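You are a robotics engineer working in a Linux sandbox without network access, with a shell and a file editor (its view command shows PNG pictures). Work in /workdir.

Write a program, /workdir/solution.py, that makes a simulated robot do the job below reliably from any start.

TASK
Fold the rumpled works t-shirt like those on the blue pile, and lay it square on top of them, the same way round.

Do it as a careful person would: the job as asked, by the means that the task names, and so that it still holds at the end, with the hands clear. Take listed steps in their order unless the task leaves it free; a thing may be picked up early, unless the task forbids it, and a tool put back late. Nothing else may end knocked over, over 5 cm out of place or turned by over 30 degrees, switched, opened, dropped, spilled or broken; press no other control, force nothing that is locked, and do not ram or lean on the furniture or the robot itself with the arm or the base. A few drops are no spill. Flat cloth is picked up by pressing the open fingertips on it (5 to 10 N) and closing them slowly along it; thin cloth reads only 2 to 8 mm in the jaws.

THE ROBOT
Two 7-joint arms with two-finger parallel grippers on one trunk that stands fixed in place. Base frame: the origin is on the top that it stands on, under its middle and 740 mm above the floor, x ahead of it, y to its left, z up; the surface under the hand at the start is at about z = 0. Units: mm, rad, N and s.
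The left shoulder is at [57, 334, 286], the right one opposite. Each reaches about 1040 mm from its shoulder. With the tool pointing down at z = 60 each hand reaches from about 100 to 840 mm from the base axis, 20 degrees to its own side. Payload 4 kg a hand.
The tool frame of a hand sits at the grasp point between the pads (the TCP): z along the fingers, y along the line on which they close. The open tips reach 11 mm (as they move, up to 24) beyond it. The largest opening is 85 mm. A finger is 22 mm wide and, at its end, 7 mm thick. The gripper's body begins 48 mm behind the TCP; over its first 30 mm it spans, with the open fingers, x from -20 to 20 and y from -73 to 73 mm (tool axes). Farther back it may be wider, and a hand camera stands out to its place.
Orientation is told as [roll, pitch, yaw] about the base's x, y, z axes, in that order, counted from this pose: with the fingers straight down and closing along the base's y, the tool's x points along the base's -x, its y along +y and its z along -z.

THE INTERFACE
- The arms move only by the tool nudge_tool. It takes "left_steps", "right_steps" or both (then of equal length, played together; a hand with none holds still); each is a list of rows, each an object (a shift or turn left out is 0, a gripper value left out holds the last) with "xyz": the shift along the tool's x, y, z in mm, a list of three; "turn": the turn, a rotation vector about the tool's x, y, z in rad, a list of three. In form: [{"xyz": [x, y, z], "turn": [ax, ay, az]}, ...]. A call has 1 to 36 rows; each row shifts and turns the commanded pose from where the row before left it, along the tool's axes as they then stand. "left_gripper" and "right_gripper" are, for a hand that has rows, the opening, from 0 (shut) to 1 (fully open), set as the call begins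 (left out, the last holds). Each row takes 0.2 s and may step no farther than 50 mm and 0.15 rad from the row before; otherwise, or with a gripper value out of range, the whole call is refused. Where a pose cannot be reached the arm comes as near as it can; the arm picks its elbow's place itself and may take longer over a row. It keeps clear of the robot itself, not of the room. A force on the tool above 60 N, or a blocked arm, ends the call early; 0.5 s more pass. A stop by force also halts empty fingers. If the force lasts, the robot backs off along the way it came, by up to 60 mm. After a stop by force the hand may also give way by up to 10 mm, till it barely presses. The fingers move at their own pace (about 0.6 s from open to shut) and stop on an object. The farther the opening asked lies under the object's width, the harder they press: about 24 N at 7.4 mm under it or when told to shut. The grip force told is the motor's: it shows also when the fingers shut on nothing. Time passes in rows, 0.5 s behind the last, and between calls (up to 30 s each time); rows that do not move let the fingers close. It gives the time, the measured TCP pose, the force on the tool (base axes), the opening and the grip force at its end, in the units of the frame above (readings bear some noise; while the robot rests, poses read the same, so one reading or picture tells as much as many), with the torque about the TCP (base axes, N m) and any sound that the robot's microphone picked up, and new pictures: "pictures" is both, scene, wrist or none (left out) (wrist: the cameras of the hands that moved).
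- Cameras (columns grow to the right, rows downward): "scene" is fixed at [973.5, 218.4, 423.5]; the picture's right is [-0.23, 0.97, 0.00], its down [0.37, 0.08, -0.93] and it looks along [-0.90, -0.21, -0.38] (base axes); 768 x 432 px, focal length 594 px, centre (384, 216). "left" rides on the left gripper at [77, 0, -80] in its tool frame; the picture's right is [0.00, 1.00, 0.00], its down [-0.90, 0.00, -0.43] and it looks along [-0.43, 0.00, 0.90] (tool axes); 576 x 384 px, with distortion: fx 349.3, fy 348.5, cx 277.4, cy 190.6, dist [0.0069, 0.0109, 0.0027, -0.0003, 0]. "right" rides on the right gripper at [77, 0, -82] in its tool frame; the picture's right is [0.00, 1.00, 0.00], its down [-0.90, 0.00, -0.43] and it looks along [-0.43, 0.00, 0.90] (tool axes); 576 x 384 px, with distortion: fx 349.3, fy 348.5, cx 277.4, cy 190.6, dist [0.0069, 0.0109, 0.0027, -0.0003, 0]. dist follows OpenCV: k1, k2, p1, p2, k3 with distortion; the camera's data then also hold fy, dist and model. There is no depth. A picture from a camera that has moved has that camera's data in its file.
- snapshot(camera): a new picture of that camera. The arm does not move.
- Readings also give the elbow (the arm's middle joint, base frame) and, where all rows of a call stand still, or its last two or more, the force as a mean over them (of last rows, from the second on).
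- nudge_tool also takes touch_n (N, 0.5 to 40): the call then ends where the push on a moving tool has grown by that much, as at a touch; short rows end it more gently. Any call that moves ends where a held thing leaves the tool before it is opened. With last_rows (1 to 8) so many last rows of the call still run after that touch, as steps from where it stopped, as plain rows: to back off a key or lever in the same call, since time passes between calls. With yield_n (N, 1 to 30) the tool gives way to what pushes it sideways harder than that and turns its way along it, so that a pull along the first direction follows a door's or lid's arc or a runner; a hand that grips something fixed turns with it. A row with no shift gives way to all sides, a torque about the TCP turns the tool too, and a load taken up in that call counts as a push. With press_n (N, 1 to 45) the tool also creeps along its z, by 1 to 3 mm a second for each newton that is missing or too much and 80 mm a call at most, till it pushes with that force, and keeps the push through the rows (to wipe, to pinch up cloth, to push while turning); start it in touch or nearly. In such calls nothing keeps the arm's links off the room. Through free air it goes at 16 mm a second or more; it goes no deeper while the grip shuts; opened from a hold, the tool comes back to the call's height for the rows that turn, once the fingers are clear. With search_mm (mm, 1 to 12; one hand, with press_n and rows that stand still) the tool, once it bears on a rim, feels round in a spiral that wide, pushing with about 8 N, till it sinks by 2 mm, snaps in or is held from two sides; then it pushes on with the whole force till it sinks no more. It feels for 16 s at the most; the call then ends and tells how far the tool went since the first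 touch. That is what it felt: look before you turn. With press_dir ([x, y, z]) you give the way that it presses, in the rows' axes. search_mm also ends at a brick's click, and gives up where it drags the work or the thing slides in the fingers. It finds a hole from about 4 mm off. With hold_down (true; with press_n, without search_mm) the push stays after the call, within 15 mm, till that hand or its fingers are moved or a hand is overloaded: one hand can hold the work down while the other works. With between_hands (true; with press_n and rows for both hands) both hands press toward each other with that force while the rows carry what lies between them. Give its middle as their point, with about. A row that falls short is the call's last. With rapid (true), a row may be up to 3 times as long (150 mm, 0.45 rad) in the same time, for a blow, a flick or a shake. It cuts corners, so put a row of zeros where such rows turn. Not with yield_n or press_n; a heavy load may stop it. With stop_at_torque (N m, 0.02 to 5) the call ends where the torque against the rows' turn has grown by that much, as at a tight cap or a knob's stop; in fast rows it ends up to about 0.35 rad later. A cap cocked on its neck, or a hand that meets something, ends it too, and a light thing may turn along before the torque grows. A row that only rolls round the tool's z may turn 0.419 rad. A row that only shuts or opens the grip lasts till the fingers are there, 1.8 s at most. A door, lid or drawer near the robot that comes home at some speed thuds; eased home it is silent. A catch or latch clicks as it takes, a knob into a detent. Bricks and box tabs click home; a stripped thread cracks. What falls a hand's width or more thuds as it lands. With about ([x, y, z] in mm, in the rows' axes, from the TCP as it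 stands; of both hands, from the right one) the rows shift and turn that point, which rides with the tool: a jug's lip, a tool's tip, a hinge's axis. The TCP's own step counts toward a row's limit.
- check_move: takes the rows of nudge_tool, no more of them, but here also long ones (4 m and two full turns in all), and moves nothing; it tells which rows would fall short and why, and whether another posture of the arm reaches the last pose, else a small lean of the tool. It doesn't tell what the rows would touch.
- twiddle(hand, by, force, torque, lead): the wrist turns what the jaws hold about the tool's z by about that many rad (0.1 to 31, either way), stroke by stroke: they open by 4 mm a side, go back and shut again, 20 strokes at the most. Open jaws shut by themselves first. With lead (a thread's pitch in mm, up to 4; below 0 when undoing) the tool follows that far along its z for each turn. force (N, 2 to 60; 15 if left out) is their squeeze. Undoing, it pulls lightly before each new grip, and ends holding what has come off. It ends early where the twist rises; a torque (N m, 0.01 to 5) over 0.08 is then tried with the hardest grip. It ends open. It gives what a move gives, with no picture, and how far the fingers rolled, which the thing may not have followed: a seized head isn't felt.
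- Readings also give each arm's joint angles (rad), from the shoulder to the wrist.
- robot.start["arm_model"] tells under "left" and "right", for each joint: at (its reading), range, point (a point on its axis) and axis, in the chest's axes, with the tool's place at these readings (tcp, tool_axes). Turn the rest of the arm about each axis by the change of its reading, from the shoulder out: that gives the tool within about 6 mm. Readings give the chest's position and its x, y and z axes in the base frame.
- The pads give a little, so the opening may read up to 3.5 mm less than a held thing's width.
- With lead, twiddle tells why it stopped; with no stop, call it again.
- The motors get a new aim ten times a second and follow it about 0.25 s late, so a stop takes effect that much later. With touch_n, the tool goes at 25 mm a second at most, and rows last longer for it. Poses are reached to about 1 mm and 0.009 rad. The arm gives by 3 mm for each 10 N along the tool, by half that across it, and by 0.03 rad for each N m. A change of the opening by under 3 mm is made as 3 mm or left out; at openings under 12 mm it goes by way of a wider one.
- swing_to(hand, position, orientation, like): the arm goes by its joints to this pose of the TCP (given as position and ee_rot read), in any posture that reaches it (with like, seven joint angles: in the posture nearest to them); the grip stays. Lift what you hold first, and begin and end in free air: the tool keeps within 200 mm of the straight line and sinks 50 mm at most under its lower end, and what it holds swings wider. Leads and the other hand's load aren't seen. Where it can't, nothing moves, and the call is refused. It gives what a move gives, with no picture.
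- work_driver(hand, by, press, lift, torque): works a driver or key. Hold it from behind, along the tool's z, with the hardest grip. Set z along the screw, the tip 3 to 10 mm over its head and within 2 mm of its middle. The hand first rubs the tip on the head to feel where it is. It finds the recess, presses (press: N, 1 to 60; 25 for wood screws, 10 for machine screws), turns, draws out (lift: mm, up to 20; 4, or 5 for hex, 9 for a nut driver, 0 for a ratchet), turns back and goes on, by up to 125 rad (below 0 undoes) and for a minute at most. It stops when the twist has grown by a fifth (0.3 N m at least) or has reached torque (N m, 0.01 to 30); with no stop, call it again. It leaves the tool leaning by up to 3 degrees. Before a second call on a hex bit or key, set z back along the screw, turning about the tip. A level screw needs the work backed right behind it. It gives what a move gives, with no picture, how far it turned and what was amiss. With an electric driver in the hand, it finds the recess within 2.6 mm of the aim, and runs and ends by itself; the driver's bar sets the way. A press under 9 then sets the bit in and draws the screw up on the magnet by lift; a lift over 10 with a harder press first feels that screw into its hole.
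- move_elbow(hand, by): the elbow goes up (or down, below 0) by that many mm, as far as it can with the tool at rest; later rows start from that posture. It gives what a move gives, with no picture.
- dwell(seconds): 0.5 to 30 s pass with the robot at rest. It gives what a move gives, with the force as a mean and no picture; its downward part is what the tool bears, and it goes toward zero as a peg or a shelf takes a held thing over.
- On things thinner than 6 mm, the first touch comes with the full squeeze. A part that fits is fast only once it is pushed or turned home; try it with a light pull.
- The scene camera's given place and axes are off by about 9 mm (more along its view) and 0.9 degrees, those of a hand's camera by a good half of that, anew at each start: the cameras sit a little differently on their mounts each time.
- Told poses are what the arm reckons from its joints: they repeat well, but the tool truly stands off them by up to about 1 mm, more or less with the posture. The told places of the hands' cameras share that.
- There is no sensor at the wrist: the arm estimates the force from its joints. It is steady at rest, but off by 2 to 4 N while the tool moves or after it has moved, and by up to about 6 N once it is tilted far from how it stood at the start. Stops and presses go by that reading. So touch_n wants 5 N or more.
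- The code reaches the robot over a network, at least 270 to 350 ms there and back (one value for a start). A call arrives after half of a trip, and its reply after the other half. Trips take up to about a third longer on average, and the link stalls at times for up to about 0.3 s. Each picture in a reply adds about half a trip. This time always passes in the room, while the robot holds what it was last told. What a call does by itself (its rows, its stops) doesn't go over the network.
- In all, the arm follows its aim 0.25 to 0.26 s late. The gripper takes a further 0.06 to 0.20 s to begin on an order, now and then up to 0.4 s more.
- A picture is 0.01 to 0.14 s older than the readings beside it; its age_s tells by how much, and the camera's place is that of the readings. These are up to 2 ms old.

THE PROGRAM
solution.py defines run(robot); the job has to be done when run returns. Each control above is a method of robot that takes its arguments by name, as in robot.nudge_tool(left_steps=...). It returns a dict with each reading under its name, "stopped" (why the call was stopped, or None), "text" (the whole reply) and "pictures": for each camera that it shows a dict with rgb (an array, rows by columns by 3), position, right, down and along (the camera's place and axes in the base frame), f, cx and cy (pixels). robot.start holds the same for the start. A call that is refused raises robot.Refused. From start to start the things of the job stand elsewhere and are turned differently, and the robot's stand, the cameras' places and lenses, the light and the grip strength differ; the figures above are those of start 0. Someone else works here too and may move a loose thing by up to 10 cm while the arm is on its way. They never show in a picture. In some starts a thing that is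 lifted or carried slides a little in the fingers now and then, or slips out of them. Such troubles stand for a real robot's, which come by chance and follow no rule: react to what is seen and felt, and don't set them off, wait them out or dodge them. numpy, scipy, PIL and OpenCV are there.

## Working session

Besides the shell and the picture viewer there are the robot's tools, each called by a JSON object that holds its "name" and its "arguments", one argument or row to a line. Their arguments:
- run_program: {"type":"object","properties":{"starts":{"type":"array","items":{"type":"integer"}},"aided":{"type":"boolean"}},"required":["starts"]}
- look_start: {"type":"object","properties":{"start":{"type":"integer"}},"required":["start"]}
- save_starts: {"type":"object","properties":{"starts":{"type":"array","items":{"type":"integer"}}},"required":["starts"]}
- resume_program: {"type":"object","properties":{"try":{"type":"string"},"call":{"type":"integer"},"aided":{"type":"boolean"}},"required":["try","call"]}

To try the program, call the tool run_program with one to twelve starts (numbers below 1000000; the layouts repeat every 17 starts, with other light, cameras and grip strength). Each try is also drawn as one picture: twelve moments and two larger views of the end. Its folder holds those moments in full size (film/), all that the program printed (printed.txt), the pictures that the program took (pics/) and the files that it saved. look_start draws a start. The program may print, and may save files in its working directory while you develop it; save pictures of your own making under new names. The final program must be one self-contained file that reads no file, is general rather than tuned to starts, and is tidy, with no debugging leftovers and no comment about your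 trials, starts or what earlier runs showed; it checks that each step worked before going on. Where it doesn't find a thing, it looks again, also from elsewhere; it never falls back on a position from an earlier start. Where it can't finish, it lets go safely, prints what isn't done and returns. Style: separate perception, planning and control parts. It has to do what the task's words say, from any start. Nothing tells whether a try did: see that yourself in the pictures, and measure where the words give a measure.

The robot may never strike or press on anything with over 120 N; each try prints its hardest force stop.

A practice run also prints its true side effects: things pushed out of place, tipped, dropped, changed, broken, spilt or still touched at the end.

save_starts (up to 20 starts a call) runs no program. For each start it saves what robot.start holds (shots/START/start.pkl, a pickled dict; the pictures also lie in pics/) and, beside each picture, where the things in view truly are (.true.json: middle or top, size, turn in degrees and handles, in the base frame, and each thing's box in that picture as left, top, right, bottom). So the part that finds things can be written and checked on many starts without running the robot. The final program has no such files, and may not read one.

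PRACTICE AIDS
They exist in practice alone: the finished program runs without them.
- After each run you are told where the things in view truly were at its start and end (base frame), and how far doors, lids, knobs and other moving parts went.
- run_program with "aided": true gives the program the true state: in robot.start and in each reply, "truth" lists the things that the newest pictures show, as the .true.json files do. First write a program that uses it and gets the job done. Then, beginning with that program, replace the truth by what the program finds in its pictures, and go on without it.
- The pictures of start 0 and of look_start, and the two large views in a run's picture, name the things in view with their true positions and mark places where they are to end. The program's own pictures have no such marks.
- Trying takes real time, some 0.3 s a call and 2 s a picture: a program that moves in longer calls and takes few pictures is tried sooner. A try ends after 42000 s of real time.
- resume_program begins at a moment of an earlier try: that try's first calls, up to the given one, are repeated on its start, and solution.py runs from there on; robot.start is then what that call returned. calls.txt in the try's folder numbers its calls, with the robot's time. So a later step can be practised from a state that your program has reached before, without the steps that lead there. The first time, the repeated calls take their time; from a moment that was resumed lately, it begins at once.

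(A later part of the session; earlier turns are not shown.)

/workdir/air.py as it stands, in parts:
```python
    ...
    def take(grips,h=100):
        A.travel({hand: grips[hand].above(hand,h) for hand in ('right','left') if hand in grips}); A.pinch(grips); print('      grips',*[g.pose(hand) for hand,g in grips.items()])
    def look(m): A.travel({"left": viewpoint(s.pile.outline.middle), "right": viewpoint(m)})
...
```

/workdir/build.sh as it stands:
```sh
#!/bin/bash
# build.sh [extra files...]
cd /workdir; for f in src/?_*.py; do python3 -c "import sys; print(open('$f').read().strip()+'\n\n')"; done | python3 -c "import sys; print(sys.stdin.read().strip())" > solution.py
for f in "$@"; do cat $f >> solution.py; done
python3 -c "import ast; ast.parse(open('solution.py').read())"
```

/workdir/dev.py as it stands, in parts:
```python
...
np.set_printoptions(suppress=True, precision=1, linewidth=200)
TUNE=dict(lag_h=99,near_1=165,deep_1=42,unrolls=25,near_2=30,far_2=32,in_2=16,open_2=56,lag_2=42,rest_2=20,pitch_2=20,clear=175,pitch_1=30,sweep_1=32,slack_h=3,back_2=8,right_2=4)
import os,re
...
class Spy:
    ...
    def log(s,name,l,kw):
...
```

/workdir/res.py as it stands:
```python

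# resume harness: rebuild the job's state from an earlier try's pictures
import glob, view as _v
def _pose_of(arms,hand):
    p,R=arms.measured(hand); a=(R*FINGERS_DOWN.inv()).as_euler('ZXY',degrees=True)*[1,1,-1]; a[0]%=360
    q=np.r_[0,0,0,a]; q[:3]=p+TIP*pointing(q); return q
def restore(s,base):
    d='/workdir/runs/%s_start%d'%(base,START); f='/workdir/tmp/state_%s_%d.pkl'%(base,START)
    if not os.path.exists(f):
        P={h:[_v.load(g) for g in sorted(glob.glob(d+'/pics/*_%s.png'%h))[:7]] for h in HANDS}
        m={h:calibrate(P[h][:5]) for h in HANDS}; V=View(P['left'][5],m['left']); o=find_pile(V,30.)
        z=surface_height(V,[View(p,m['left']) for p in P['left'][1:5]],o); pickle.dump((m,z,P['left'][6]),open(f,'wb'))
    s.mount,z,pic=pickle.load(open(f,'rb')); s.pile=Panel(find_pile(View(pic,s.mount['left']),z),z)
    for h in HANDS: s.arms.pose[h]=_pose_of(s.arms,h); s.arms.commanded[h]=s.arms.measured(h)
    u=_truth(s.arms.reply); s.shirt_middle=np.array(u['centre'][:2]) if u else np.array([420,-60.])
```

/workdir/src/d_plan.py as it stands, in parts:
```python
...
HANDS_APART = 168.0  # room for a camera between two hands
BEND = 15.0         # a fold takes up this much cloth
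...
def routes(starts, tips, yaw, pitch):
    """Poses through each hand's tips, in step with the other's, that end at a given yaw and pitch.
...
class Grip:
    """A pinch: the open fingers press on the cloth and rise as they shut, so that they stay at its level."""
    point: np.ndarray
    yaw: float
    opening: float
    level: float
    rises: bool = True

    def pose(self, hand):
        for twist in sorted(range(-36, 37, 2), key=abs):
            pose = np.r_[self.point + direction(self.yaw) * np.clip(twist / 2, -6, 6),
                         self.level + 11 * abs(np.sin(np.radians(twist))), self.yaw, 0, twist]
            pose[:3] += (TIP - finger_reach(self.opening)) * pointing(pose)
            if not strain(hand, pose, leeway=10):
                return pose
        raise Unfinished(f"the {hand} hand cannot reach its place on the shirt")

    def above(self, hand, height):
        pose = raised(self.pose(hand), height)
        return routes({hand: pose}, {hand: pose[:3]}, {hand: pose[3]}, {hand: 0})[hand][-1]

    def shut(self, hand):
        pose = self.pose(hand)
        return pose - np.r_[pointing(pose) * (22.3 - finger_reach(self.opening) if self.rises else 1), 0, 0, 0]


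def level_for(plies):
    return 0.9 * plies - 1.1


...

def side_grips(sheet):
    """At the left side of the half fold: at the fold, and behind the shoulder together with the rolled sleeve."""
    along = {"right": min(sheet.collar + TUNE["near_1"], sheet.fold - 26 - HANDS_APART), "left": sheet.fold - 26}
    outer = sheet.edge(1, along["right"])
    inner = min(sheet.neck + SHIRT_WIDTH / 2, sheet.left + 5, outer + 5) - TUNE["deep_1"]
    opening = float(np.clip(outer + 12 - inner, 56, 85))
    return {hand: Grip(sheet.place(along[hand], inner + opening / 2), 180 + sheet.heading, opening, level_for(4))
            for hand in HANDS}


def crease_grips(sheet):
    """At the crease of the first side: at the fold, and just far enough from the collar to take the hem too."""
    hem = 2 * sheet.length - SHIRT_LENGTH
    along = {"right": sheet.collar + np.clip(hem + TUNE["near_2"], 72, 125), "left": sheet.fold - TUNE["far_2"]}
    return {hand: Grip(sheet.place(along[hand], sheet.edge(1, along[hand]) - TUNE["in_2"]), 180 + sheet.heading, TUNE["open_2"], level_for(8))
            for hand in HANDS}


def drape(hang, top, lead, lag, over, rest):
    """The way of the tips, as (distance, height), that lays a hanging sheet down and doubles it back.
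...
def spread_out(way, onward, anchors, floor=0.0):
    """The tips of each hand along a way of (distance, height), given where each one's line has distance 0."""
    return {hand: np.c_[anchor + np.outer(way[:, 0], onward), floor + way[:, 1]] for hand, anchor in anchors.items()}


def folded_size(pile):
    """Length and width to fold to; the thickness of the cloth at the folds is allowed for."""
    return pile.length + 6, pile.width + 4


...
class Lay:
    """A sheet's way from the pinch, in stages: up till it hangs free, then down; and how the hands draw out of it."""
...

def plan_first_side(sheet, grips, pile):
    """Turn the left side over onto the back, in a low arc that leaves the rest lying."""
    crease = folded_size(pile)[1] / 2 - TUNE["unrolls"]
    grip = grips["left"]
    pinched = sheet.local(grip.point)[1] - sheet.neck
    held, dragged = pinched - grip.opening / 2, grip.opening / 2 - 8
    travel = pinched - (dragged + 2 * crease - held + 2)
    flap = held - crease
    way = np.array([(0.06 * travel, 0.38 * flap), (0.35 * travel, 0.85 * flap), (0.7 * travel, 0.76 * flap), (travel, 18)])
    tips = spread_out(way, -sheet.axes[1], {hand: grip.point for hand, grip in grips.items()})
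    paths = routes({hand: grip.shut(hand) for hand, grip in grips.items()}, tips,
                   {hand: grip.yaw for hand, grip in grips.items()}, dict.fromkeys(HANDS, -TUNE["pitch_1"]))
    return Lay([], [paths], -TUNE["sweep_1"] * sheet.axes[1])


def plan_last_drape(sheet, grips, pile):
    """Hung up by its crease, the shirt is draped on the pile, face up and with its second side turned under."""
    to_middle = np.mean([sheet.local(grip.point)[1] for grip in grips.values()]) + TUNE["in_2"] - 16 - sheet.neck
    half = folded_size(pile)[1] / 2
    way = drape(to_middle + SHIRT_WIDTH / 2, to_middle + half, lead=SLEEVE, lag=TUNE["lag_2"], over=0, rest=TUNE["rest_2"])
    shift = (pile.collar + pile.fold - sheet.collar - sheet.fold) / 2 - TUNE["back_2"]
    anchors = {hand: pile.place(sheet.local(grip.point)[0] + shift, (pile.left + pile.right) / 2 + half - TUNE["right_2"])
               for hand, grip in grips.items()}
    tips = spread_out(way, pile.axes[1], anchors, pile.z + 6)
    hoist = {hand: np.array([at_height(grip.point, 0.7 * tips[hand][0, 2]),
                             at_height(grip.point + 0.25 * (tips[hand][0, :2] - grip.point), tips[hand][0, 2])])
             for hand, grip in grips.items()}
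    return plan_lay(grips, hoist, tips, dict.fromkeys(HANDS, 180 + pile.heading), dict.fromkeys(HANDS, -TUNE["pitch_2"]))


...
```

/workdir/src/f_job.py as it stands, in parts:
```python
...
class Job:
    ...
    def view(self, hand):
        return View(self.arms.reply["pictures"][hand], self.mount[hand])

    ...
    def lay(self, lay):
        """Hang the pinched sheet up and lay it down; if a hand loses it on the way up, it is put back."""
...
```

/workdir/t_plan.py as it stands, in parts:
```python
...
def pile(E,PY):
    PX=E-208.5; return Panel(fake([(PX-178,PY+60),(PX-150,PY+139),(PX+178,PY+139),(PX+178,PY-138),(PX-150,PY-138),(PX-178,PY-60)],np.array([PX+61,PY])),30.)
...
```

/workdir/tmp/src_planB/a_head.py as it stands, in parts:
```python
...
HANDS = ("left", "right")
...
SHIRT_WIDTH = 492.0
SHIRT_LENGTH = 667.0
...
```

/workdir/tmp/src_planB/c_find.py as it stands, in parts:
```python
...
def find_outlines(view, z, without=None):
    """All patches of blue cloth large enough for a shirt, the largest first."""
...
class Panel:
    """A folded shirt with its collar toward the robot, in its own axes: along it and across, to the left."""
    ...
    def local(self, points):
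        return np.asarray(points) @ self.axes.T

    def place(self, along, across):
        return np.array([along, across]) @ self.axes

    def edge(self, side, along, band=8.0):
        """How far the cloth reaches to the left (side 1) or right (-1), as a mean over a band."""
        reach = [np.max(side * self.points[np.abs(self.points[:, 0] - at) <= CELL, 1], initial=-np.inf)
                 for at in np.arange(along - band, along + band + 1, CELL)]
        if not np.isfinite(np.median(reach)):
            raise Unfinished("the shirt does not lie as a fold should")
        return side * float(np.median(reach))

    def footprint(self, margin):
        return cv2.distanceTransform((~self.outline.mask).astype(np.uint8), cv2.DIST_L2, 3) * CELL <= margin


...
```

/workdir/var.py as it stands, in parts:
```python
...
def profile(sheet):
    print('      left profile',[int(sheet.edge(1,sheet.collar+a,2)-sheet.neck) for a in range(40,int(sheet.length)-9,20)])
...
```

View /workdir/tmp/m.png

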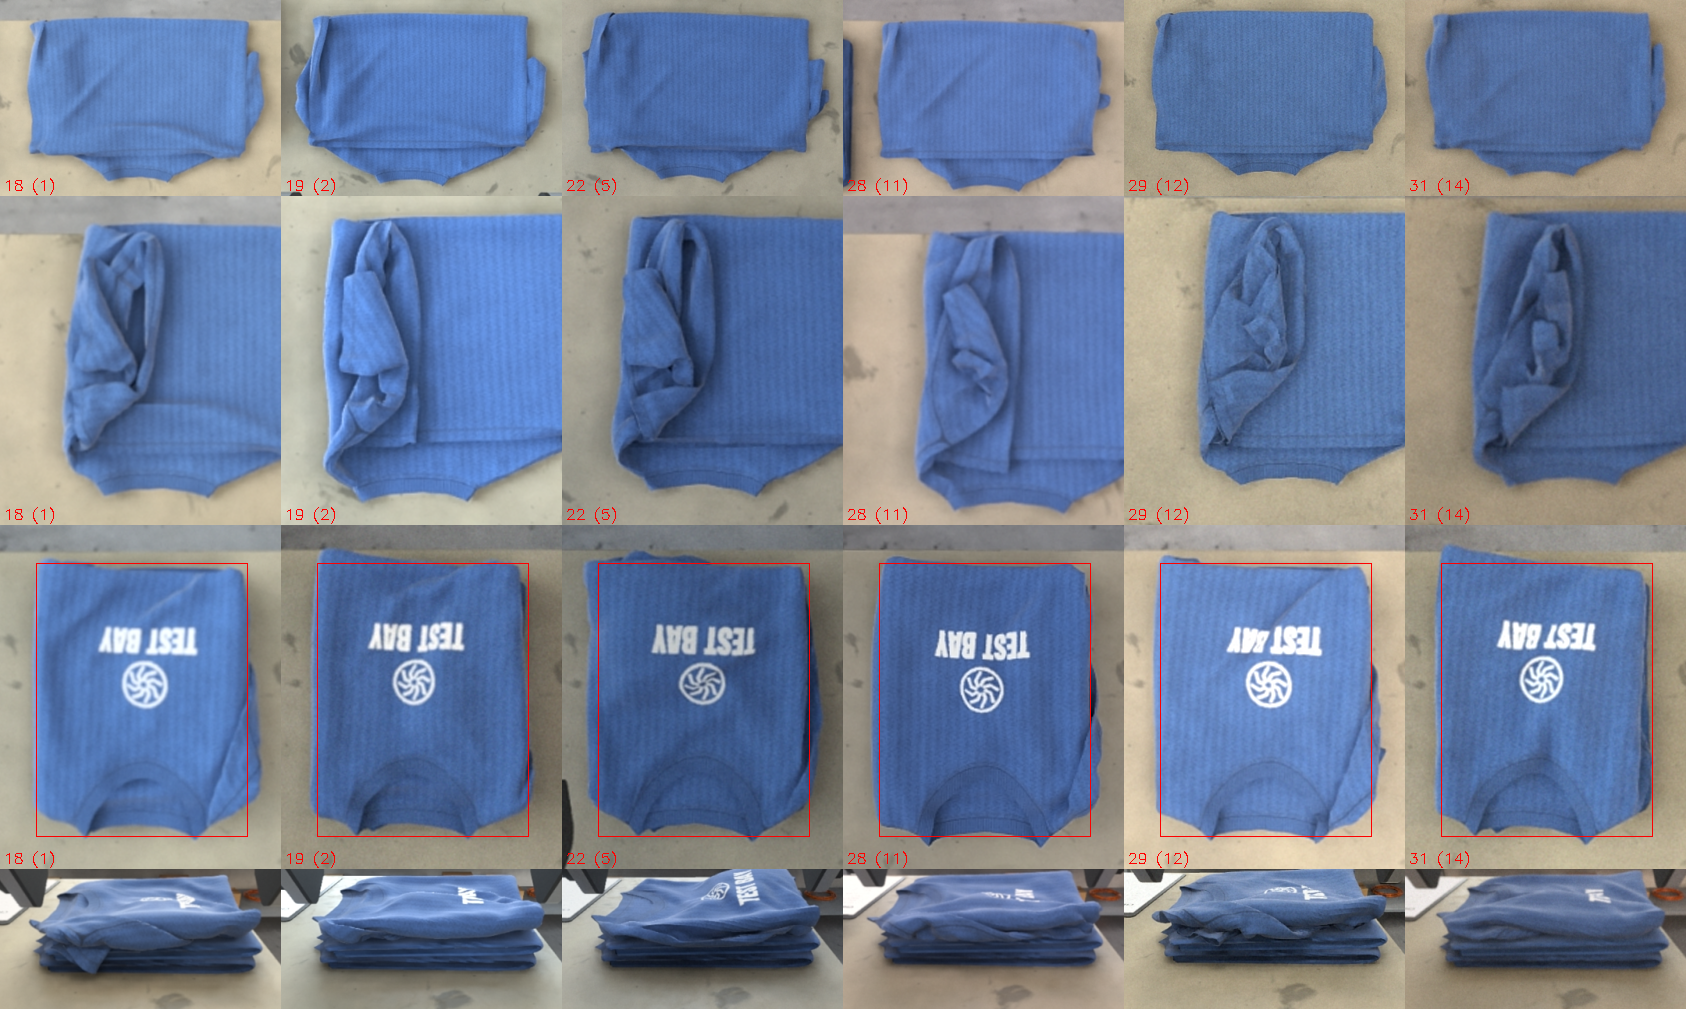

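```bash
cd /workdir; sed -n '/fold_in_half.lay.carry/p' runs/020_start18/log.txt | cut -c1-140; grep -A1 "fold_in_half.lay.carry" runs/020_start18/log.txt | grep cloth | cut -c1-150; cat > x3.py <<'E'

def _do(s):
    v=[dict(a=100,b=220,by=-100,back=0),dict(a=60,b=150,by=-100,back=0),dict(a=140,b=170,by=-100,back=100)][(RUN-21)%3]; print(v)
    restore(s,'020'); A=s.arms; pile=s.pile
    fold = min(585.0, pile.place(pile.fold, pile.neck)[0] + 14); hang=SHIRT_LENGTH-26
    way=drape(hang, hang - folded_size(pile)[0] - BEND, lead=57, lag=TUNE["lag_h"], over=30, rest=5)
    d=lambda k:(way[0,0]+57+k,hang-k)
    W=np.array([d(v['a'])+(0,),d(v['b'])+(v['by'],),d(v['b']+30)+(v['by'],)]+[tuple(w)+(v['by']+v['back'],) for w in way[1:]])
    tips={h:np.c_[fold+W[:,0],A.pose[h][1]+W[:,2],W[:,1]] for h in HANDS}
    paths=routes(A.pose,tips,{'left':90,'right':270},dict.fromkeys(HANDS,0))
    cuts=[1+int(np.argmin(np.linalg.norm(paths['left'][:,:3]-tips['left'][i],axis=1))) for i in (4,)]
    st=[dict(zip(paths,parts)) for parts in zip(*(np.split(p,cuts) for p in paths.values()))]
    s.lay(Lay([],st,np.array([-8.,0]))); s.shirt_middle=np.array([420,tips['left'][-1,1]-226])
    sheet=Panel(s.look(8.),8.); profile(sheet)
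Job.do=_do
E
./build.sh dev.py var.py res.py x3.py
```

```text
17 fold_in_half.lay.carry.move.play[10] t=58.4 12:36:50  | l [278, 473, 566] F0 w85.3 | r [410, 98, 122] F0 w7.9
28 fold_in_half.lay.carry.move.play[12] t=89.7 12:41:57  | l [380, 178, 402] F0 w3.6 | r [379, -278, 402] F0 w3.6
29 fold_in_half.lay.carry.move.play[16] t=94.0 12:43:50  | l [219, 181, 721] F0 w3.6 | r [219, -279, 722] F1 w3.6
30 fold_in_half.lay.carry.move.play[15] t=98.1 12:45:33  | l [575, 178, 312] F0 w3.6 | r [575, -279, 313] F3 w3.6
31 fold_in_half.lay.carry.move.play[11] t=101.6 12:47:26  | l [301, 178, 43] F0 w3.6 | r [304, -276, 43] F0 w3.6
      cloth [[386, 188, 375], [381, -283, 372], [376, -3, 16], [428, -3, 14]] neck [391.0, 113.0, 9.0] top 394.0 c [375.0, -10.0, 116.0] size None
      cloth [[241, 188, 703], [236, -283, 697], [293, -318, 170], [283, 207, 168]] neck [235.0, -49.0, 64.0] top 716.0 c [248.0, -49.0, 373.0] size No
      cloth [[580, 187, 285], [574, -280, 281], [448, -287, 5], [457, 148, 1]] neck [256.0, -50.0, 2.0] top 305.0 c [502.0, -56.0, 64.0] size None
      cloth [[301, 187, 16], [295, -277, 12], [434, -293, 4], [441, 147, 1]] neck [239.0, -51.0, 2.0] top 36.0 c [432.0, -57.0, 9.0] size None
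```

{"name": "resume_program", "arguments": {
  "try": "020_start18",
  "call": 29,
  "aided": true
}}

```text
start 18: the program ran to its end; ended at 126 s after 6 calls; force stops 0; side effects: none; picture: runs/021_start18/film.png
truly, at the start (base frame, mm): works t-shirt middle [313.0, 13.0, 12.0], its own corners (two of the hem, then the upper outer ends) [[217.0, 211.0, 2.0], [298.0, -279.0, 2.0], [364.0, 7.0, 34.0], [459.0, 39.0, 28.0]], the middle of its top edge [109.0, 68.0, 2.0], 37% lying open; folded works t-shirt middle [377.0, 474.0, 29.0], turned 91.0 degrees; folded works t-shirt middle [359.0, 469.0, 9.0], turned 89.0 degrees
truly, at the end (base frame, mm): works t-shirt middle [438.0, -124.0, 8.0], its own corners (two of the hem, then the upper outer ends) [[291.0, 83.0, 10.0], [279.0, -377.0, 2.0], [426.0, -297.0, 1.0], [468.0, 147.0, 1.0]], the middle of its top edge [254.0, -78.0, 2.0], 48% lying open
      left profile [211, 211, 219, 251, 274, 298, 320, 329, 331, 325, 315, 305, 293, 283, 255, 243]
```

{"name": "resume_program", "arguments": {
  "try": "020_start18",
  "call": 29,
  "aided": true
}}

```text
start 18: the program ran to its end; ended at 122 s after 6 calls; force stops 0; side effects: none; picture: runs/022_start18/film.png
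truly, at the start (base frame, mm): works t-shirt middle [313.0, 13.0, 12.0], its own corners (two of the hem, then the upper outer ends) [[217.0, 211.0, 2.0], [298.0, -279.0, 2.0], [364.0, 7.0, 34.0], [459.0, 39.0, 28.0]], the middle of its top edge [109.0, 68.0, 2.0], 37% lying open; folded works t-shirt middle [377.0, 474.0, 29.0], turned 91.0 degrees; folded works t-shirt middle [359.0, 469.0, 9.0], turned 89.0 degrees
truly, at the end (base frame, mm): works t-shirt middle [442.0, -138.0, 7.0], its own corners (two of the hem, then the upper outer ends) [[282.0, 80.0, 2.0], [276.0, -377.0, 2.0], [446.0, -316.0, 1.0], [450.0, 139.0, 1.0]], the middle of its top edge [262.0, -109.0, 2.0], 49% lying open
      left profile [227, 228, 233, 250, 275, 306, 327, 330, 327, 316, 304, 295, 287, 280, 250, 240]
```

{"name": "resume_program", "arguments": {
  "try": "020_start18",
  "call": 29,
  "aided": true
}}

```text
start 18: the program ran to its end; ended at 121 s after 6 calls; force stops 0; side effects: none; picture: runs/023_start18/film.png
truly, at the start (base frame, mm): works t-shirt middle [313.0, 13.0, 12.0], its own corners (two of the hem, then the upper outer ends) [[217.0, 211.0, 2.0], [298.0, -279.0, 2.0], [364.0, 7.0, 34.0], [459.0, 39.0, 28.0]], the middle of its top edge [109.0, 68.0, 2.0], 37% lying open; folded works t-shirt middle [377.0, 474.0, 29.0], turned 91.0 degrees; folded works t-shirt middle [359.0, 469.0, 9.0], turned 89.0 degrees
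truly, at the end (base frame, mm): works t-shirt middle [437.0, -78.0, 9.0], its own corners (two of the hem, then the upper outer ends) [[283.0, 182.0, 2.0], [291.0, -276.0, 13.0], [455.0, -317.0, 1.0], [453.0, 161.0, 1.0]], the middle of its top edge [252.0, -100.0, 2.0], 45% lying open
      left profile [143, 328, 333, 332, 331, 330, 332, 335, 336, 335, 332, 325, 318, 308, 289]
```

```bash
cd /workdir; for r in 021 022 023; do grep -E "^\{|cloth|panel z8|profile|!!|OFF|Error" runs/${r}_start18/log.txt | cut -c1-150; done; python3 view.py "190,640,-480,240" 1.3 8 3 $(for r in 021 022 023; do ls runs/${r}_start18/pics/*_right.png | tail -1; done)
```

```text
{'a': 100, 'b': 220, 'by': -100, 'back': 0}
      cloth [[581, 87, 286], [574, -376, 281], [446, -294, 1], [472, 146, 1]] neck [268.0, -83.0, 2.0] top 306.0 c [508.0, -124.0, 64.0] size None
      cloth [[302, 86, 16], [294, -376, 12], [426, -297, 1], [468, 147, 1]] neck [254.0, -78.0, 2.0] top 39.0 c [438.0, -124.0, 9.0] size None
      cloth [[291, 83, 10], [279, -377, 2], [426, -297, 1], [468, 147, 1]] neck [254.0, -78.0, 2.0] top 31.0 c [438.0, -124.0, 8.0] size None
      panel z8 deg -6.3 collar 250 fold 604 len 355 left 177 right -317 w 494 neck -97 logo None full 0.79 True
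      left profile [211, 211, 219, 251, 274, 298, 320, 329, 331, 325, 315, 305, 293, 283, 255, 243]
{'a': 60, 'b': 150, 'by': -100, 'back': 0}
      cloth [[581, 86, 287], [574, -377, 282], [461, -318, 1], [463, 135, 1]] neck [281.0, -109.0, 2.0] top 306.0 c [512.0, -139.0, 63.0] size None
      cloth [[302, 87, 16], [295, -376, 12], [446, -316, 1], [450, 139, 1]] neck [262.0, -109.0, 2.0] top 38.0 c [442.0, -138.0, 8.0] size None
      cloth [[282, 80, 2], [276, -377, 2], [446, -316, 1], [450, 139, 1]] neck [262.0, -109.0, 2.0] top 29.0 c [442.0, -138.0, 7.0] size None
      panel z8 deg -2.9 collar 256 fold 607 len 351 left 118 right -364 w 482 neck -134 logo None full 0.81 True
      left profile [227, 228, 233, 250, 275, 306, 327, 330, 327, 316, 304, 295, 287, 280, 250, 240]
{'a': 140, 'b': 170, 'by': -100, 'back': 100}
      cloth [[581, 187, 287], [574, -277, 282], [460, -314, 1], [475, 160, 1]] neck [271.0, -93.0, 2.0] top 306.0 c [508.0, -78.0, 65.0] size None
      cloth [[302, 187, 15], [294, -276, 13], [455, -317, 1], [453, 161, 1]] neck [252.0, -100.0, 2.0] top 43.0 c [437.0, -78.0, 9.0] size None
      cloth [[283, 182, 2], [291, -276, 13], [455, -317, 1], [453, 161, 1]] neck [252.0, -100.0, 2.0] top 43.0 c [437.0, -78.0, 9.0] size None
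      panel z8 deg 2.5 collar 234 fold 574 len 339 left 143 right -317 w 461 neck -165 logo None full 0.80 True
      left profile [143, 328, 333, 332, 331, 330, 332, 335, 336, 335, 332, 325, 318, 308, 289]
```

View /workdir/tmp/m.png

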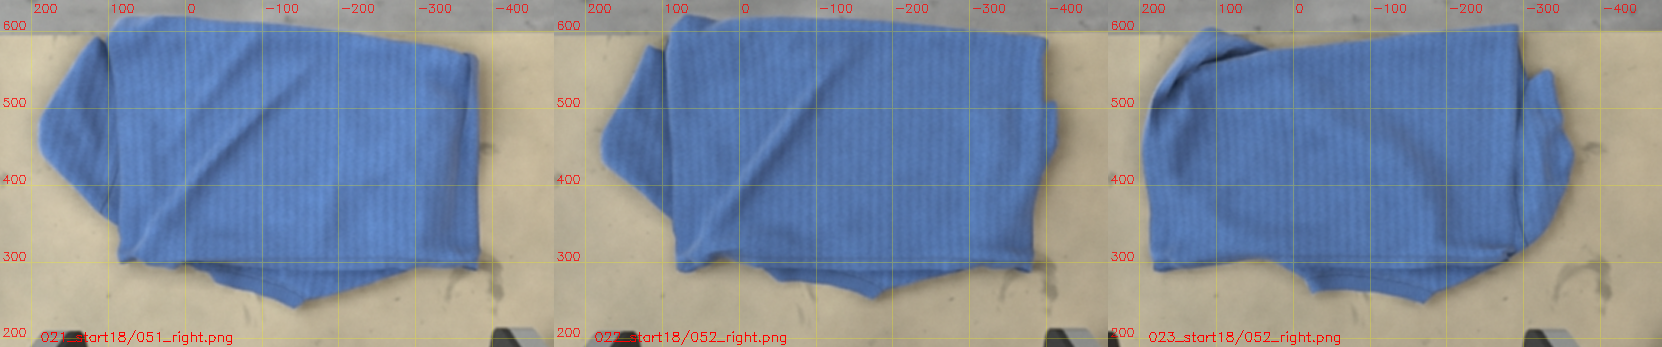

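```bash
cd /workdir; python3 - <<'E'
p='src/d_plan.py'; s=open(p).read()
old=s[s.index("def side_grips(sheet):"):s.index("def crease_grips(")]
s=s.replace(old,'''def side_grips(sheet):
    """At the left side of the half fold: at the fold, and behind the shoulder together with the rolled sleeve."""
    along = {"right": min(sheet.collar + TUNE["near_1"], sheet.fold - 26 - HANDS_APART), "left": sheet.fold - 26}
    side = min(sheet.neck + SHIRT_WIDTH / 2, sheet.left + 5, sheet.edge(1, along["right"]) + 5)
    grips = {}
    for hand, depth in (("left", TUNE["deep_far"]), ("right", TUNE["deep_1"])):
        opening = float(np.clip(sheet.edge(1, along[hand]) + 12 - side + depth, 56, 85))
        grips[hand] = Grip(sheet.place(along[hand], side - depth + opening / 2), 180 + sheet.heading, opening, level_for(4))
    return grips


''')
old=s[s.index("def plan_first_side("):s.index("def plan_last_drape(")]
s=s.replace(old,'''def plan_first_side(sheet, grips, pile):
    """Turn the left side over onto the back, in a low arc that leaves the rest lying."""
    crease = folded_size(pile)[1] / 2 - TUNE["unrolls"]
    dragged = np.mean([grip.opening for grip in grips.values()]) / 2 - 8
    tips = {}
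    for hand, grip in grips.items():
        pinched = sheet.local(grip.point)[1] - sheet.neck
        held = pinched - grip.opening / 2
        travel, flap = pinched - (dragged + 2 * crease - held + 2), held - crease
        way = np.array([(a * travel, b * flap) for a, b in TUNE["arc"]] + [(travel, 18)])
        tips.update(spread_out(way, -sheet.axes[1], {hand: grip.point}))
    paths = routes({hand: grip.shut(hand) for hand, grip in grips.items()}, tips,
                   {hand: grip.yaw + TUNE["yaw_1"] * (hand == "right") for hand, grip in grips.items()}, dict.fromkeys(HANDS, -TUNE["pitch_1"]))
    return Lay([], [paths], -TUNE["sweep_1"] * sheet.axes[1])


''')
open(p,'w').write(s)
p='dev.py'; s=open(p).read()
s=s.replace("slack_h=3,","slack_h=3,deep_far=42,yaw_1=0,arc=((0.06,0.38),(0.35,0.85),(0.7,0.76)),")
open(p,'w').write(s)
E
cat > x2.py <<'E'

def _do(s):
    v=[dict(near_1=132,deep_1=66),dict(arc=((0.06,0.38),(0.35,0.9),(0.75,1.35),(1.15,1.05),(1.12,0.6))),dict(near_1=160,yaw_1=35)][(RUN-24)%3]; TUNE.update(v); print(v)
    restore(s,'020'); A=s.arms
    sheet=Panel(find_outlines(s.view('right'),8.,without=s.pile.footprint(12))[0],8.)
    grips=side_grips(sheet); lay=plan_first_side(sheet,grips,s.pile)
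    print(s.take(grips,sheet.outline,sheet.z)); s.lay(lay)
    sheet=Panel(s.look(12.),12.); profile(sheet)
Job.do=_do
E
./build.sh dev.py air.py; python3 t_plan.py | grep -A1 G1 | head -2; ./build.sh dev.py var.py res.py x2.py; grep -n "fold_first_side.look.travel.move" runs/020_start*/log.txt | cut -c1-70; ls runs | tail -2
```

```text
G1 rows [9] strain [0.0, 0.0] crowd 2 grips [574 176 -16 180   0   0] [401 190 -24 180   0   0]
     end [574   1  18 180 -24   1] [401   1  18 180 -29  -5] release strain [0.1, 0.0] crowd 1 rows 5
runs/020_start18/log.txt:52:35 fold_first_side.look.travel.move.play[2
runs/020_start19/log.txt:52:35 fold_first_side.look.travel.move.play[2
runs/020_start22/log.txt:52:35 fold_first_side.look.travel.move.play[2
runs/020_start28/log.txt:57:38 fold_first_side.look.travel.move.play[2
runs/020_start29/log.txt:52:35 fold_first_side.look.travel.move.play[2
runs/020_start31/log.txt:57:38 fold_first_side.look.travel.move.play[2
022_start18
023_start18
```

{"name": "resume_program", "arguments": {
  "try": "020_start18",
  "call": 35,
  "aided": true
}}

```text
start 18: the program ran to its end; ended at 154 s after 11 calls; force stops 0; side effects: none; picture: runs/024_start18/film.png
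truly, at the start (base frame, mm): works t-shirt middle [313.0, 13.0, 12.0], its own corners (two of the hem, then the upper outer ends) [[217.0, 211.0, 2.0], [298.0, -279.0, 2.0], [364.0, 7.0, 34.0], [459.0, 39.0, 28.0]], the middle of its top edge [109.0, 68.0, 2.0], 37% lying open; folded works t-shirt middle [377.0, 474.0, 29.0], turned 91.0 degrees; folded works t-shirt middle [359.0, 469.0, 9.0], turned 89.0 degrees
truly, at the end (base frame, mm): works t-shirt middle [429.0, -58.0, 12.0], its own corners (two of the hem, then the upper outer ends) [[314.0, 67.0, 49.0], [279.0, -241.0, 2.0], [423.0, -287.0, 2.0], [414.0, 103.0, 16.0]], the middle of its top edge [236.0, -13.0, 2.0], 37% lying open
      left profile [111, 113, 116, 117, 118, 121, 119, 130, 143, 132, 128, 121, 114, 109, 100, 96]
```

{"name": "resume_program", "arguments": {
  "try": "020_start18",
  "call": 35,
  "aided": true
}}

```text
start 18: the program ran to its end; ended at 152 s after 11 calls; force stops 0; side effects: none; picture: runs/025_start18/film.png
truly, at the start (base frame, mm): works t-shirt middle [313.0, 13.0, 12.0], its own corners (two of the hem, then the upper outer ends) [[217.0, 211.0, 2.0], [298.0, -279.0, 2.0], [364.0, 7.0, 34.0], [459.0, 39.0, 28.0]], the middle of its top edge [109.0, 68.0, 2.0], 37% lying open; folded works t-shirt middle [377.0, 474.0, 29.0], turned 91.0 degrees; folded works t-shirt middle [359.0, 469.0, 9.0], turned 89.0 degrees
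truly, at the end (base frame, mm): works t-shirt middle [436.0, -85.0, 13.0], its own corners (two of the hem, then the upper outer ends) [[286.0, -14.0, 17.0], [288.0, -262.0, 2.0], [434.0, -294.0, 3.0], [397.0, 31.0, 35.0]], the middle of its top edge [244.0, -33.0, 2.0], 35% lying open
      left profile [99, 101, 102, 100, 99, 95, 92, 90, 90, 91, 91, 90, 88, 85, 81, 77]
```

{"name": "resume_program", "arguments": {
  "try": "020_start18",
  "call": 35,
  "aided": true
}}

```text
start 18: the program ran to its end; ended at 152 s after 11 calls; force stops 0; side effects: none; picture: runs/026_start18/film.png
truly, at the start (base frame, mm): works t-shirt middle [313.0, 13.0, 12.0], its own corners (two of the hem, then the upper outer ends) [[217.0, 211.0, 2.0], [298.0, -279.0, 2.0], [364.0, 7.0, 34.0], [459.0, 39.0, 28.0]], the middle of its top edge [109.0, 68.0, 2.0], 37% lying open; folded works t-shirt middle [377.0, 474.0, 29.0], turned 91.0 degrees; folded works t-shirt middle [359.0, 469.0, 9.0], turned 89.0 degrees
truly, at the end (base frame, mm): works t-shirt middle [436.0, -74.0, 12.0], its own corners (two of the hem, then the upper outer ends) [[282.0, -28.0, 18.0], [289.0, -262.0, 2.0], [435.0, -294.0, 3.0], [386.0, 52.0, 39.0]], the middle of its top edge [243.0, -35.0, 2.0], 37% lying open
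      left profile [113, 115, 117, 120, 120, 118, 119, 119, 119, 119, 116, 114, 112, 109, 103, 99]
```

```bash
cd /workdir; cat > flips.sh <<'E'
#!/bin/bash
F=""; for r in "$@"; do d=$(ls -d runs/${r}_start*); grep -E "^\{|press|carry|release|panel z12|profile|!!|OFF|Error" $d/log.txt | tail -n +1 | cut -c1-130 | grep -v "press\[5\]"; grep cloth $d/log.txt | tail -1 | cut -c1-140; F="$F $(ls $d/pics/*_right.png | tail -1)"; done
python3 view.py "205,635,-200,170" 0.9 20 $# $F
E
chmod +x flips.sh; ./flips.sh 024 025 026
```

```text
{'near_1': 132, 'deep_1': 66}
      left profile [119, 235, 237, 233, 233, 233, 235, 239, 241, 242, 240, 236, 234, 228, 230, 236]
5 pinch.press[1] t=133.6 14:38:30  | l [566, 162, 28] F12 w18.7 | r [368, 155, 24] F12 w23.0
6 pinch.press[1] t=135.3 14:39:44  | l [565, 163, 29] F8 w7.2 | r [368, 153, 30] F6 w5.8
7 carry.move.play[7] t=137.6 14:41:06  | l [565, -4, 53] F0 w6.5 | r [363, 18, 52] F3 w5.8
8 release.play[7] t=140.7 14:42:32  | l [564, -38, 145] F0 w30.2 | r [361, -17, 143] F0 w29.5
      panel z12 deg -2.2 collar 231 fold 588 len 357 left 94 right -233 w 327 neck -6 logo None full 0.81 True
      left profile [111, 113, 116, 117, 118, 121, 119, 130, 143, 132, 128, 121, 114, 109, 100, 96]
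      cloth [[314, 67, 49], [279, -241, 2], [423, -287, 2], [414, 103, 16]] neck [236.0, -13.0, 2.0] top 58.0 c [429.0, -58.0, 12.0] size No
{'arc': ((0.06, 0.38), (0.35, 0.9), (0.75, 1.35), (1.15, 1.05), (1.12, 0.6))}
      left profile [120, 236, 238, 234, 234, 234, 236, 241, 243, 243, 241, 237, 235, 229, 231, 237]
5 pinch.press[1] t=132.2 14:45:26  | l [567, 162, 28] F12 w18.7 | r [399, 168, 29] F12 w19.1
6 pinch.press[1] t=133.8 14:46:24  | l [566, 163, 29] F8 w7.6 | r [398, 168, 29] F7 w4.7
7 carry.move.play[10] t=136.7 14:48:16  | l [565, -13, 54] F1 w6.5 | r [392, -14, 52] F1 w4.0
8 release.play[7] t=139.6 14:49:36  | l [564, -46, 145] F0 w30.2 | r [391, -49, 142] F0 w29.9
      panel z12 deg -1.2 collar 239 fold 596 len 357 left 54 right -258 w 312 neck -28 logo None full 0.84 True
      left profile [99, 101, 102, 100, 99, 95, 92, 90, 90, 91, 91, 90, 88, 85, 81, 77]
      cloth [[286, -14, 17], [288, -262, 2], [434, -294, 3], [397, 31, 35]] neck [244.0, -33.0, 2.0] top 66.0 c [436.0, -85.0, 13.0] size No
{'near_1': 160, 'yaw_1': 35}
      left profile [120, 236, 238, 234, 234, 234, 236, 241, 243, 243, 241, 237, 235, 229, 231, 237]
5 pinch.press[1] t=132.2 14:52:23  | l [567, 162, 28] F11 w18.7 | r [397, 166, 28] F11 w18.4
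6 pinch.press[1] t=133.8 14:53:28  | l [566, 163, 29] F8 w7.6 | r [397, 167, 28] F7 w4.3
7 carry.move.play[8] t=136.5 14:55:28  | l [566, -10, 53] F1 w6.5 | r [396, -16, 51] F1 w4.3
8 release.play[7] t=139.4 14:57:18  | l [565, -44, 145] F0 w30.2 | r [395, -50, 142] F0 w30.2
      panel z12 deg -0.8 collar 238 fold 596 len 358 left 72 right -260 w 332 neck -31 logo None full 0.86 True
      left profile [113, 115, 117, 120, 120, 118, 119, 119, 119, 119, 116, 114, 112, 109, 103, 99]
      cloth [[282, -28, 18], [289, -262, 2], [435, -294, 3], [386, 52, 39]] neck [243.0, -35.0, 2.0] top 58.0 c [436.0, -74.0, 12.0] size No
```

View /workdir/tmp/m.png

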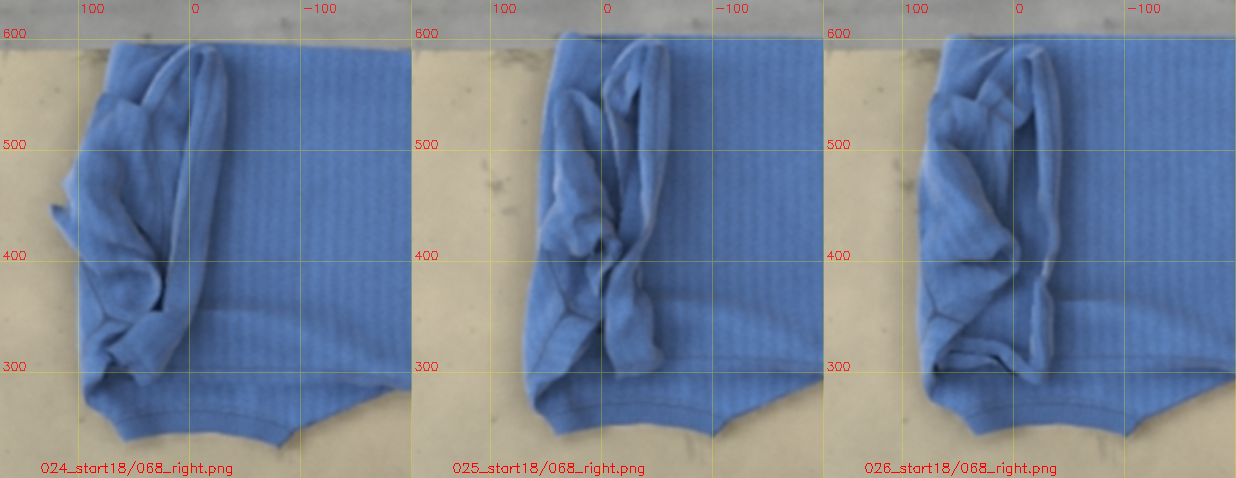

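```bash
cd /workdir; python3 - <<'E'
p='src/d_plan.py'; s=open(p).read()
s=s.replace('''    rises: bool = True
''','''    rises: bool = True
    pitch: float = 0.0
''')
s=s.replace("self.yaw, 0, twist]","self.yaw, self.pitch, twist]")
s=s.replace("{hand: pose[3]}, {hand: 0})[hand][-1]","{hand: pose[3]}, {hand: self.pitch})[hand][-1]")
s=s.replace('''        opening = float(np.clip(sheet.edge(1, along[hand]) + 12 - side + depth, 56, 85))
        grips[hand] = Grip(sheet.place(along[hand], side - depth + opening / 2), 180 + sheet.heading, opening, level_for(4))
''','''        opening = float(np.clip(sheet.edge(1, along[hand]) + TUNE["out_" + hand] - side + depth, 56, 85))
        grips[hand] = Grip(sheet.place(along[hand], side - depth + opening / 2), 180 + sheet.heading, opening, TUNE["level_" + hand],
                           pitch=TUNE["dig_" + hand])
''')
open(p,'w').write(s)
p='dev.py'; s=open(p).read()
s=s.replace("yaw_1=0,","yaw_1=35,out_left=12,out_right=12,level_left=2.5,level_right=2.5,dig_left=0,dig_right=0,").replace("near_1=165","near_1=163")
open(p,'w').write(s)
p='x2.py'; s=open(p).read()
import re
s=re.sub(r"v=\[.*\]\[\(RUN-24\)%3\]","v=[dict(dig_right=8,dig_left=4),dict(deep_1=64,dig_right=4),dict(deep_1=68,out_right=-14,level_right=3.5)][(RUN-27)%3]",s)
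open(p,'w').write(s)
E
./build.sh dev.py air.py; python3 t_plan.py | grep -A1 G1 | head -2; ./build.sh dev.py var.py res.py x2.py
```

```text
G1 rows [9] strain [0.0, 0.0] crowd 2 grips [574 176 -16 180   0   0] [399 190 -24 180   0   0]
     end [574   1  18 180 -21   4] [399   1  18 215 -30 -15] release strain [0.0, 0.0] crowd 1 rows 5
```

{"name": "resume_program", "arguments": {
  "try": "020_start18",
  "call": 35,
  "aided": true
}}

```text
start 18: the program ran to its end; ended at 153 s after 11 calls; force stops 0; side effects: none; picture: runs/027_start18/film.png
truly, at the start (base frame, mm): works t-shirt middle [313.0, 13.0, 12.0], its own corners (two of the hem, then the upper outer ends) [[217.0, 211.0, 2.0], [298.0, -279.0, 2.0], [364.0, 7.0, 34.0], [459.0, 39.0, 28.0]], the middle of its top edge [109.0, 68.0, 2.0], 37% lying open; folded works t-shirt middle [377.0, 474.0, 29.0], turned 91.0 degrees; folded works t-shirt middle [359.0, 469.0, 9.0], turned 89.0 degrees
truly, at the end (base frame, mm): works t-shirt middle [437.0, -75.0, 12.0], its own corners (two of the hem, then the upper outer ends) [[284.0, -34.0, 17.0], [289.0, -263.0, 2.0], [435.0, -294.0, 3.0], [398.0, 35.0, 38.0]], the middle of its top edge [243.0, -35.0, 2.0], 37% lying open
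      left profile [116, 122, 120, 123, 123, 121, 121, 123, 124, 120, 116, 114, 111, 109, 105, 103]
```

{"name": "resume_program", "arguments": {
  "try": "020_start18",
  "call": 35,
  "aided": true
}}

```text
start 18: the program ran to its end; ended at 153 s after 11 calls; force stops 0; side effects: none; picture: runs/028_start18/film.png
truly, at the start (base frame, mm): works t-shirt middle [313.0, 13.0, 12.0], its own corners (two of the hem, then the upper outer ends) [[217.0, 211.0, 2.0], [298.0, -279.0, 2.0], [364.0, 7.0, 34.0], [459.0, 39.0, 28.0]], the middle of its top edge [109.0, 68.0, 2.0], 37% lying open; folded works t-shirt middle [377.0, 474.0, 29.0], turned 91.0 degrees; folded works t-shirt middle [359.0, 469.0, 9.0], turned 89.0 degrees
truly, at the end (base frame, mm): works t-shirt middle [433.0, -67.0, 12.0], its own corners (two of the hem, then the upper outer ends) [[369.0, 76.0, 31.0], [285.0, -252.0, 2.0], [431.0, -293.0, 2.0], [417.0, 74.0, 45.0]], the middle of its top edge [239.0, -26.0, 2.0], 36% lying open
      left profile [107, 113, 115, 118, 118, 118, 116, 117, 123, 119, 111, 110, 108, 104, 102, 99]
```

{"name": "resume_program", "arguments": {
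  "try": "020_start18",
  "call": 35,
  "aided": true
}}

```text
start 18: the program ran to its end; ended at 154 s after 11 calls; force stops 0; side effects: none; picture: runs/029_start18/film.png
truly, at the start (base frame, mm): works t-shirt middle [313.0, 13.0, 12.0], its own corners (two of the hem, then the upper outer ends) [[217.0, 211.0, 2.0], [298.0, -279.0, 2.0], [364.0, 7.0, 34.0], [459.0, 39.0, 28.0]], the middle of its top edge [109.0, 68.0, 2.0], 37% lying open; folded works t-shirt middle [377.0, 474.0, 29.0], turned 91.0 degrees; folded works t-shirt middle [359.0, 469.0, 9.0], turned 89.0 degrees
truly, at the end (base frame, mm): works t-shirt middle [436.0, -73.0, 13.0], its own corners (two of the hem, then the upper outer ends) [[330.0, 74.0, 36.0], [291.0, -264.0, 2.0], [438.0, -296.0, 3.0], [442.0, 70.0, 42.0]], the middle of its top edge [242.0, -41.0, 2.0], 37% lying open
      left profile [107, 110, 114, 115, 115, 118, 117, 119, 120, 118, 117, 113, 110, 107, 103, 100]
```

```bash
cd /workdir; ./flips.sh 027 028 029
```

```text
{'dig_right': 8, 'dig_left': 4}
      left profile [120, 236, 238, 234, 234, 234, 236, 241, 243, 243, 241, 237, 235, 229, 231, 237]
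5 pinch.press[1] t=133.1 15:04:25  | l [566, 163, 27] F10 w18.7 | r [398, 170, 26] F8 w17.3
6 pinch.press[1] t=134.6 15:05:28  | l [566, 165, 29] F7 w6.8 | r [398, 170, 27] F4 w4.7
7 carry.move.play[9] t=137.4 15:07:52  | l [567, -10, 53] F0 w6.5 | r [397, -15, 51] F3 w4.3
8 release.play[7] t=140.4 15:09:06  | l [566, -43, 144] F1 w30.2 | r [395, -50, 142] F0 w30.2
      panel z12 deg -0.7 collar 238 fold 596 len 358 left 72 right -263 w 336 neck -35 logo None full 0.86 True
      left profile [116, 122, 120, 123, 123, 121, 121, 123, 124, 120, 116, 114, 111, 109, 105, 103]
      cloth [[284, -34, 17], [289, -263, 2], [435, -294, 3], [398, 35, 38]] neck [243.0, -35.0, 2.0] top 55.0 c [437.0, -75.0, 12.0] size No
{'deep_1': 64, 'dig_right': 4}
      left profile [120, 236, 238, 234, 234, 234, 236, 241, 243, 243, 241, 237, 235, 229, 231, 237]
5 pinch.press[1] t=133.2 15:12:07  | l [567, 162, 28] F12 w18.7 | r [400, 160, 28] F19 w18.0
6 pinch.press[1] t=134.8 15:14:21  | l [566, 164, 29] F8 w6.8 | r [398, 158, 29] F5 w6.5
7 carry.move.play[8] t=137.4 15:15:54  | l [568, -4, 54] F1 w6.5 | r [396, 12, 50] F3 w5.0
8 release.play[7] t=140.5 15:17:39  | l [567, -38, 145] F1 w30.2 | r [394, -24, 142] F0 w30.2
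      panel z12 deg -0.7 collar 233 fold 590 len 356 left 79 right -255 w 334 neck -24 logo None full 0.85 True
      left profile [107, 113, 115, 118, 118, 118, 116, 117, 123, 119, 111, 110, 108, 104, 102, 99]
      cloth [[369, 76, 31], [285, -252, 2], [431, -293, 2], [417, 74, 45]] neck [239.0, -26.0, 2.0] top 64.0 c [433.0, -67.0, 12.0] size Non
{'deep_1': 68, 'out_right': -14, 'level_right': 3.5}
      left profile [120, 236, 238, 234, 234, 234, 236, 241, 243, 243, 241, 237, 235, 229, 231, 237]
5 pinch.press[1] t=133.3 15:21:14  | l [566, 162, 28] F12 w18.7 | r [399, 142, 29] F10 w18.7
6 pinch.press[1] t=135.1 15:22:27  | l [565, 163, 29] F8 w7.2 | r [398, 142, 30] F6 w8.3
7 carry.move.play[8] t=137.6 15:24:45  | l [565, -9, 54] F0 w6.5 | r [396, 9, 50] F3 w7.6
8 release.play[7] t=140.7 15:27:11  | l [566, -43, 145] F0 w30.2 | r [395, -25, 142] F0 w29.5
      panel z12 deg 1.6 collar 235 fold 591 len 356 left 56 right -282 w 338 neck -49 logo None full 0.85 True
      left profile [107, 110, 114, 115, 115, 118, 117, 119, 120, 118, 117, 113, 110, 107, 103, 100]
      cloth [[330, 74, 36], [291, -264, 2], [438, -296, 3], [442, 70, 42]] neck [242.0, -41.0, 2.0] top 60.0 c [436.0, -73.0, 13.0] size Non
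```

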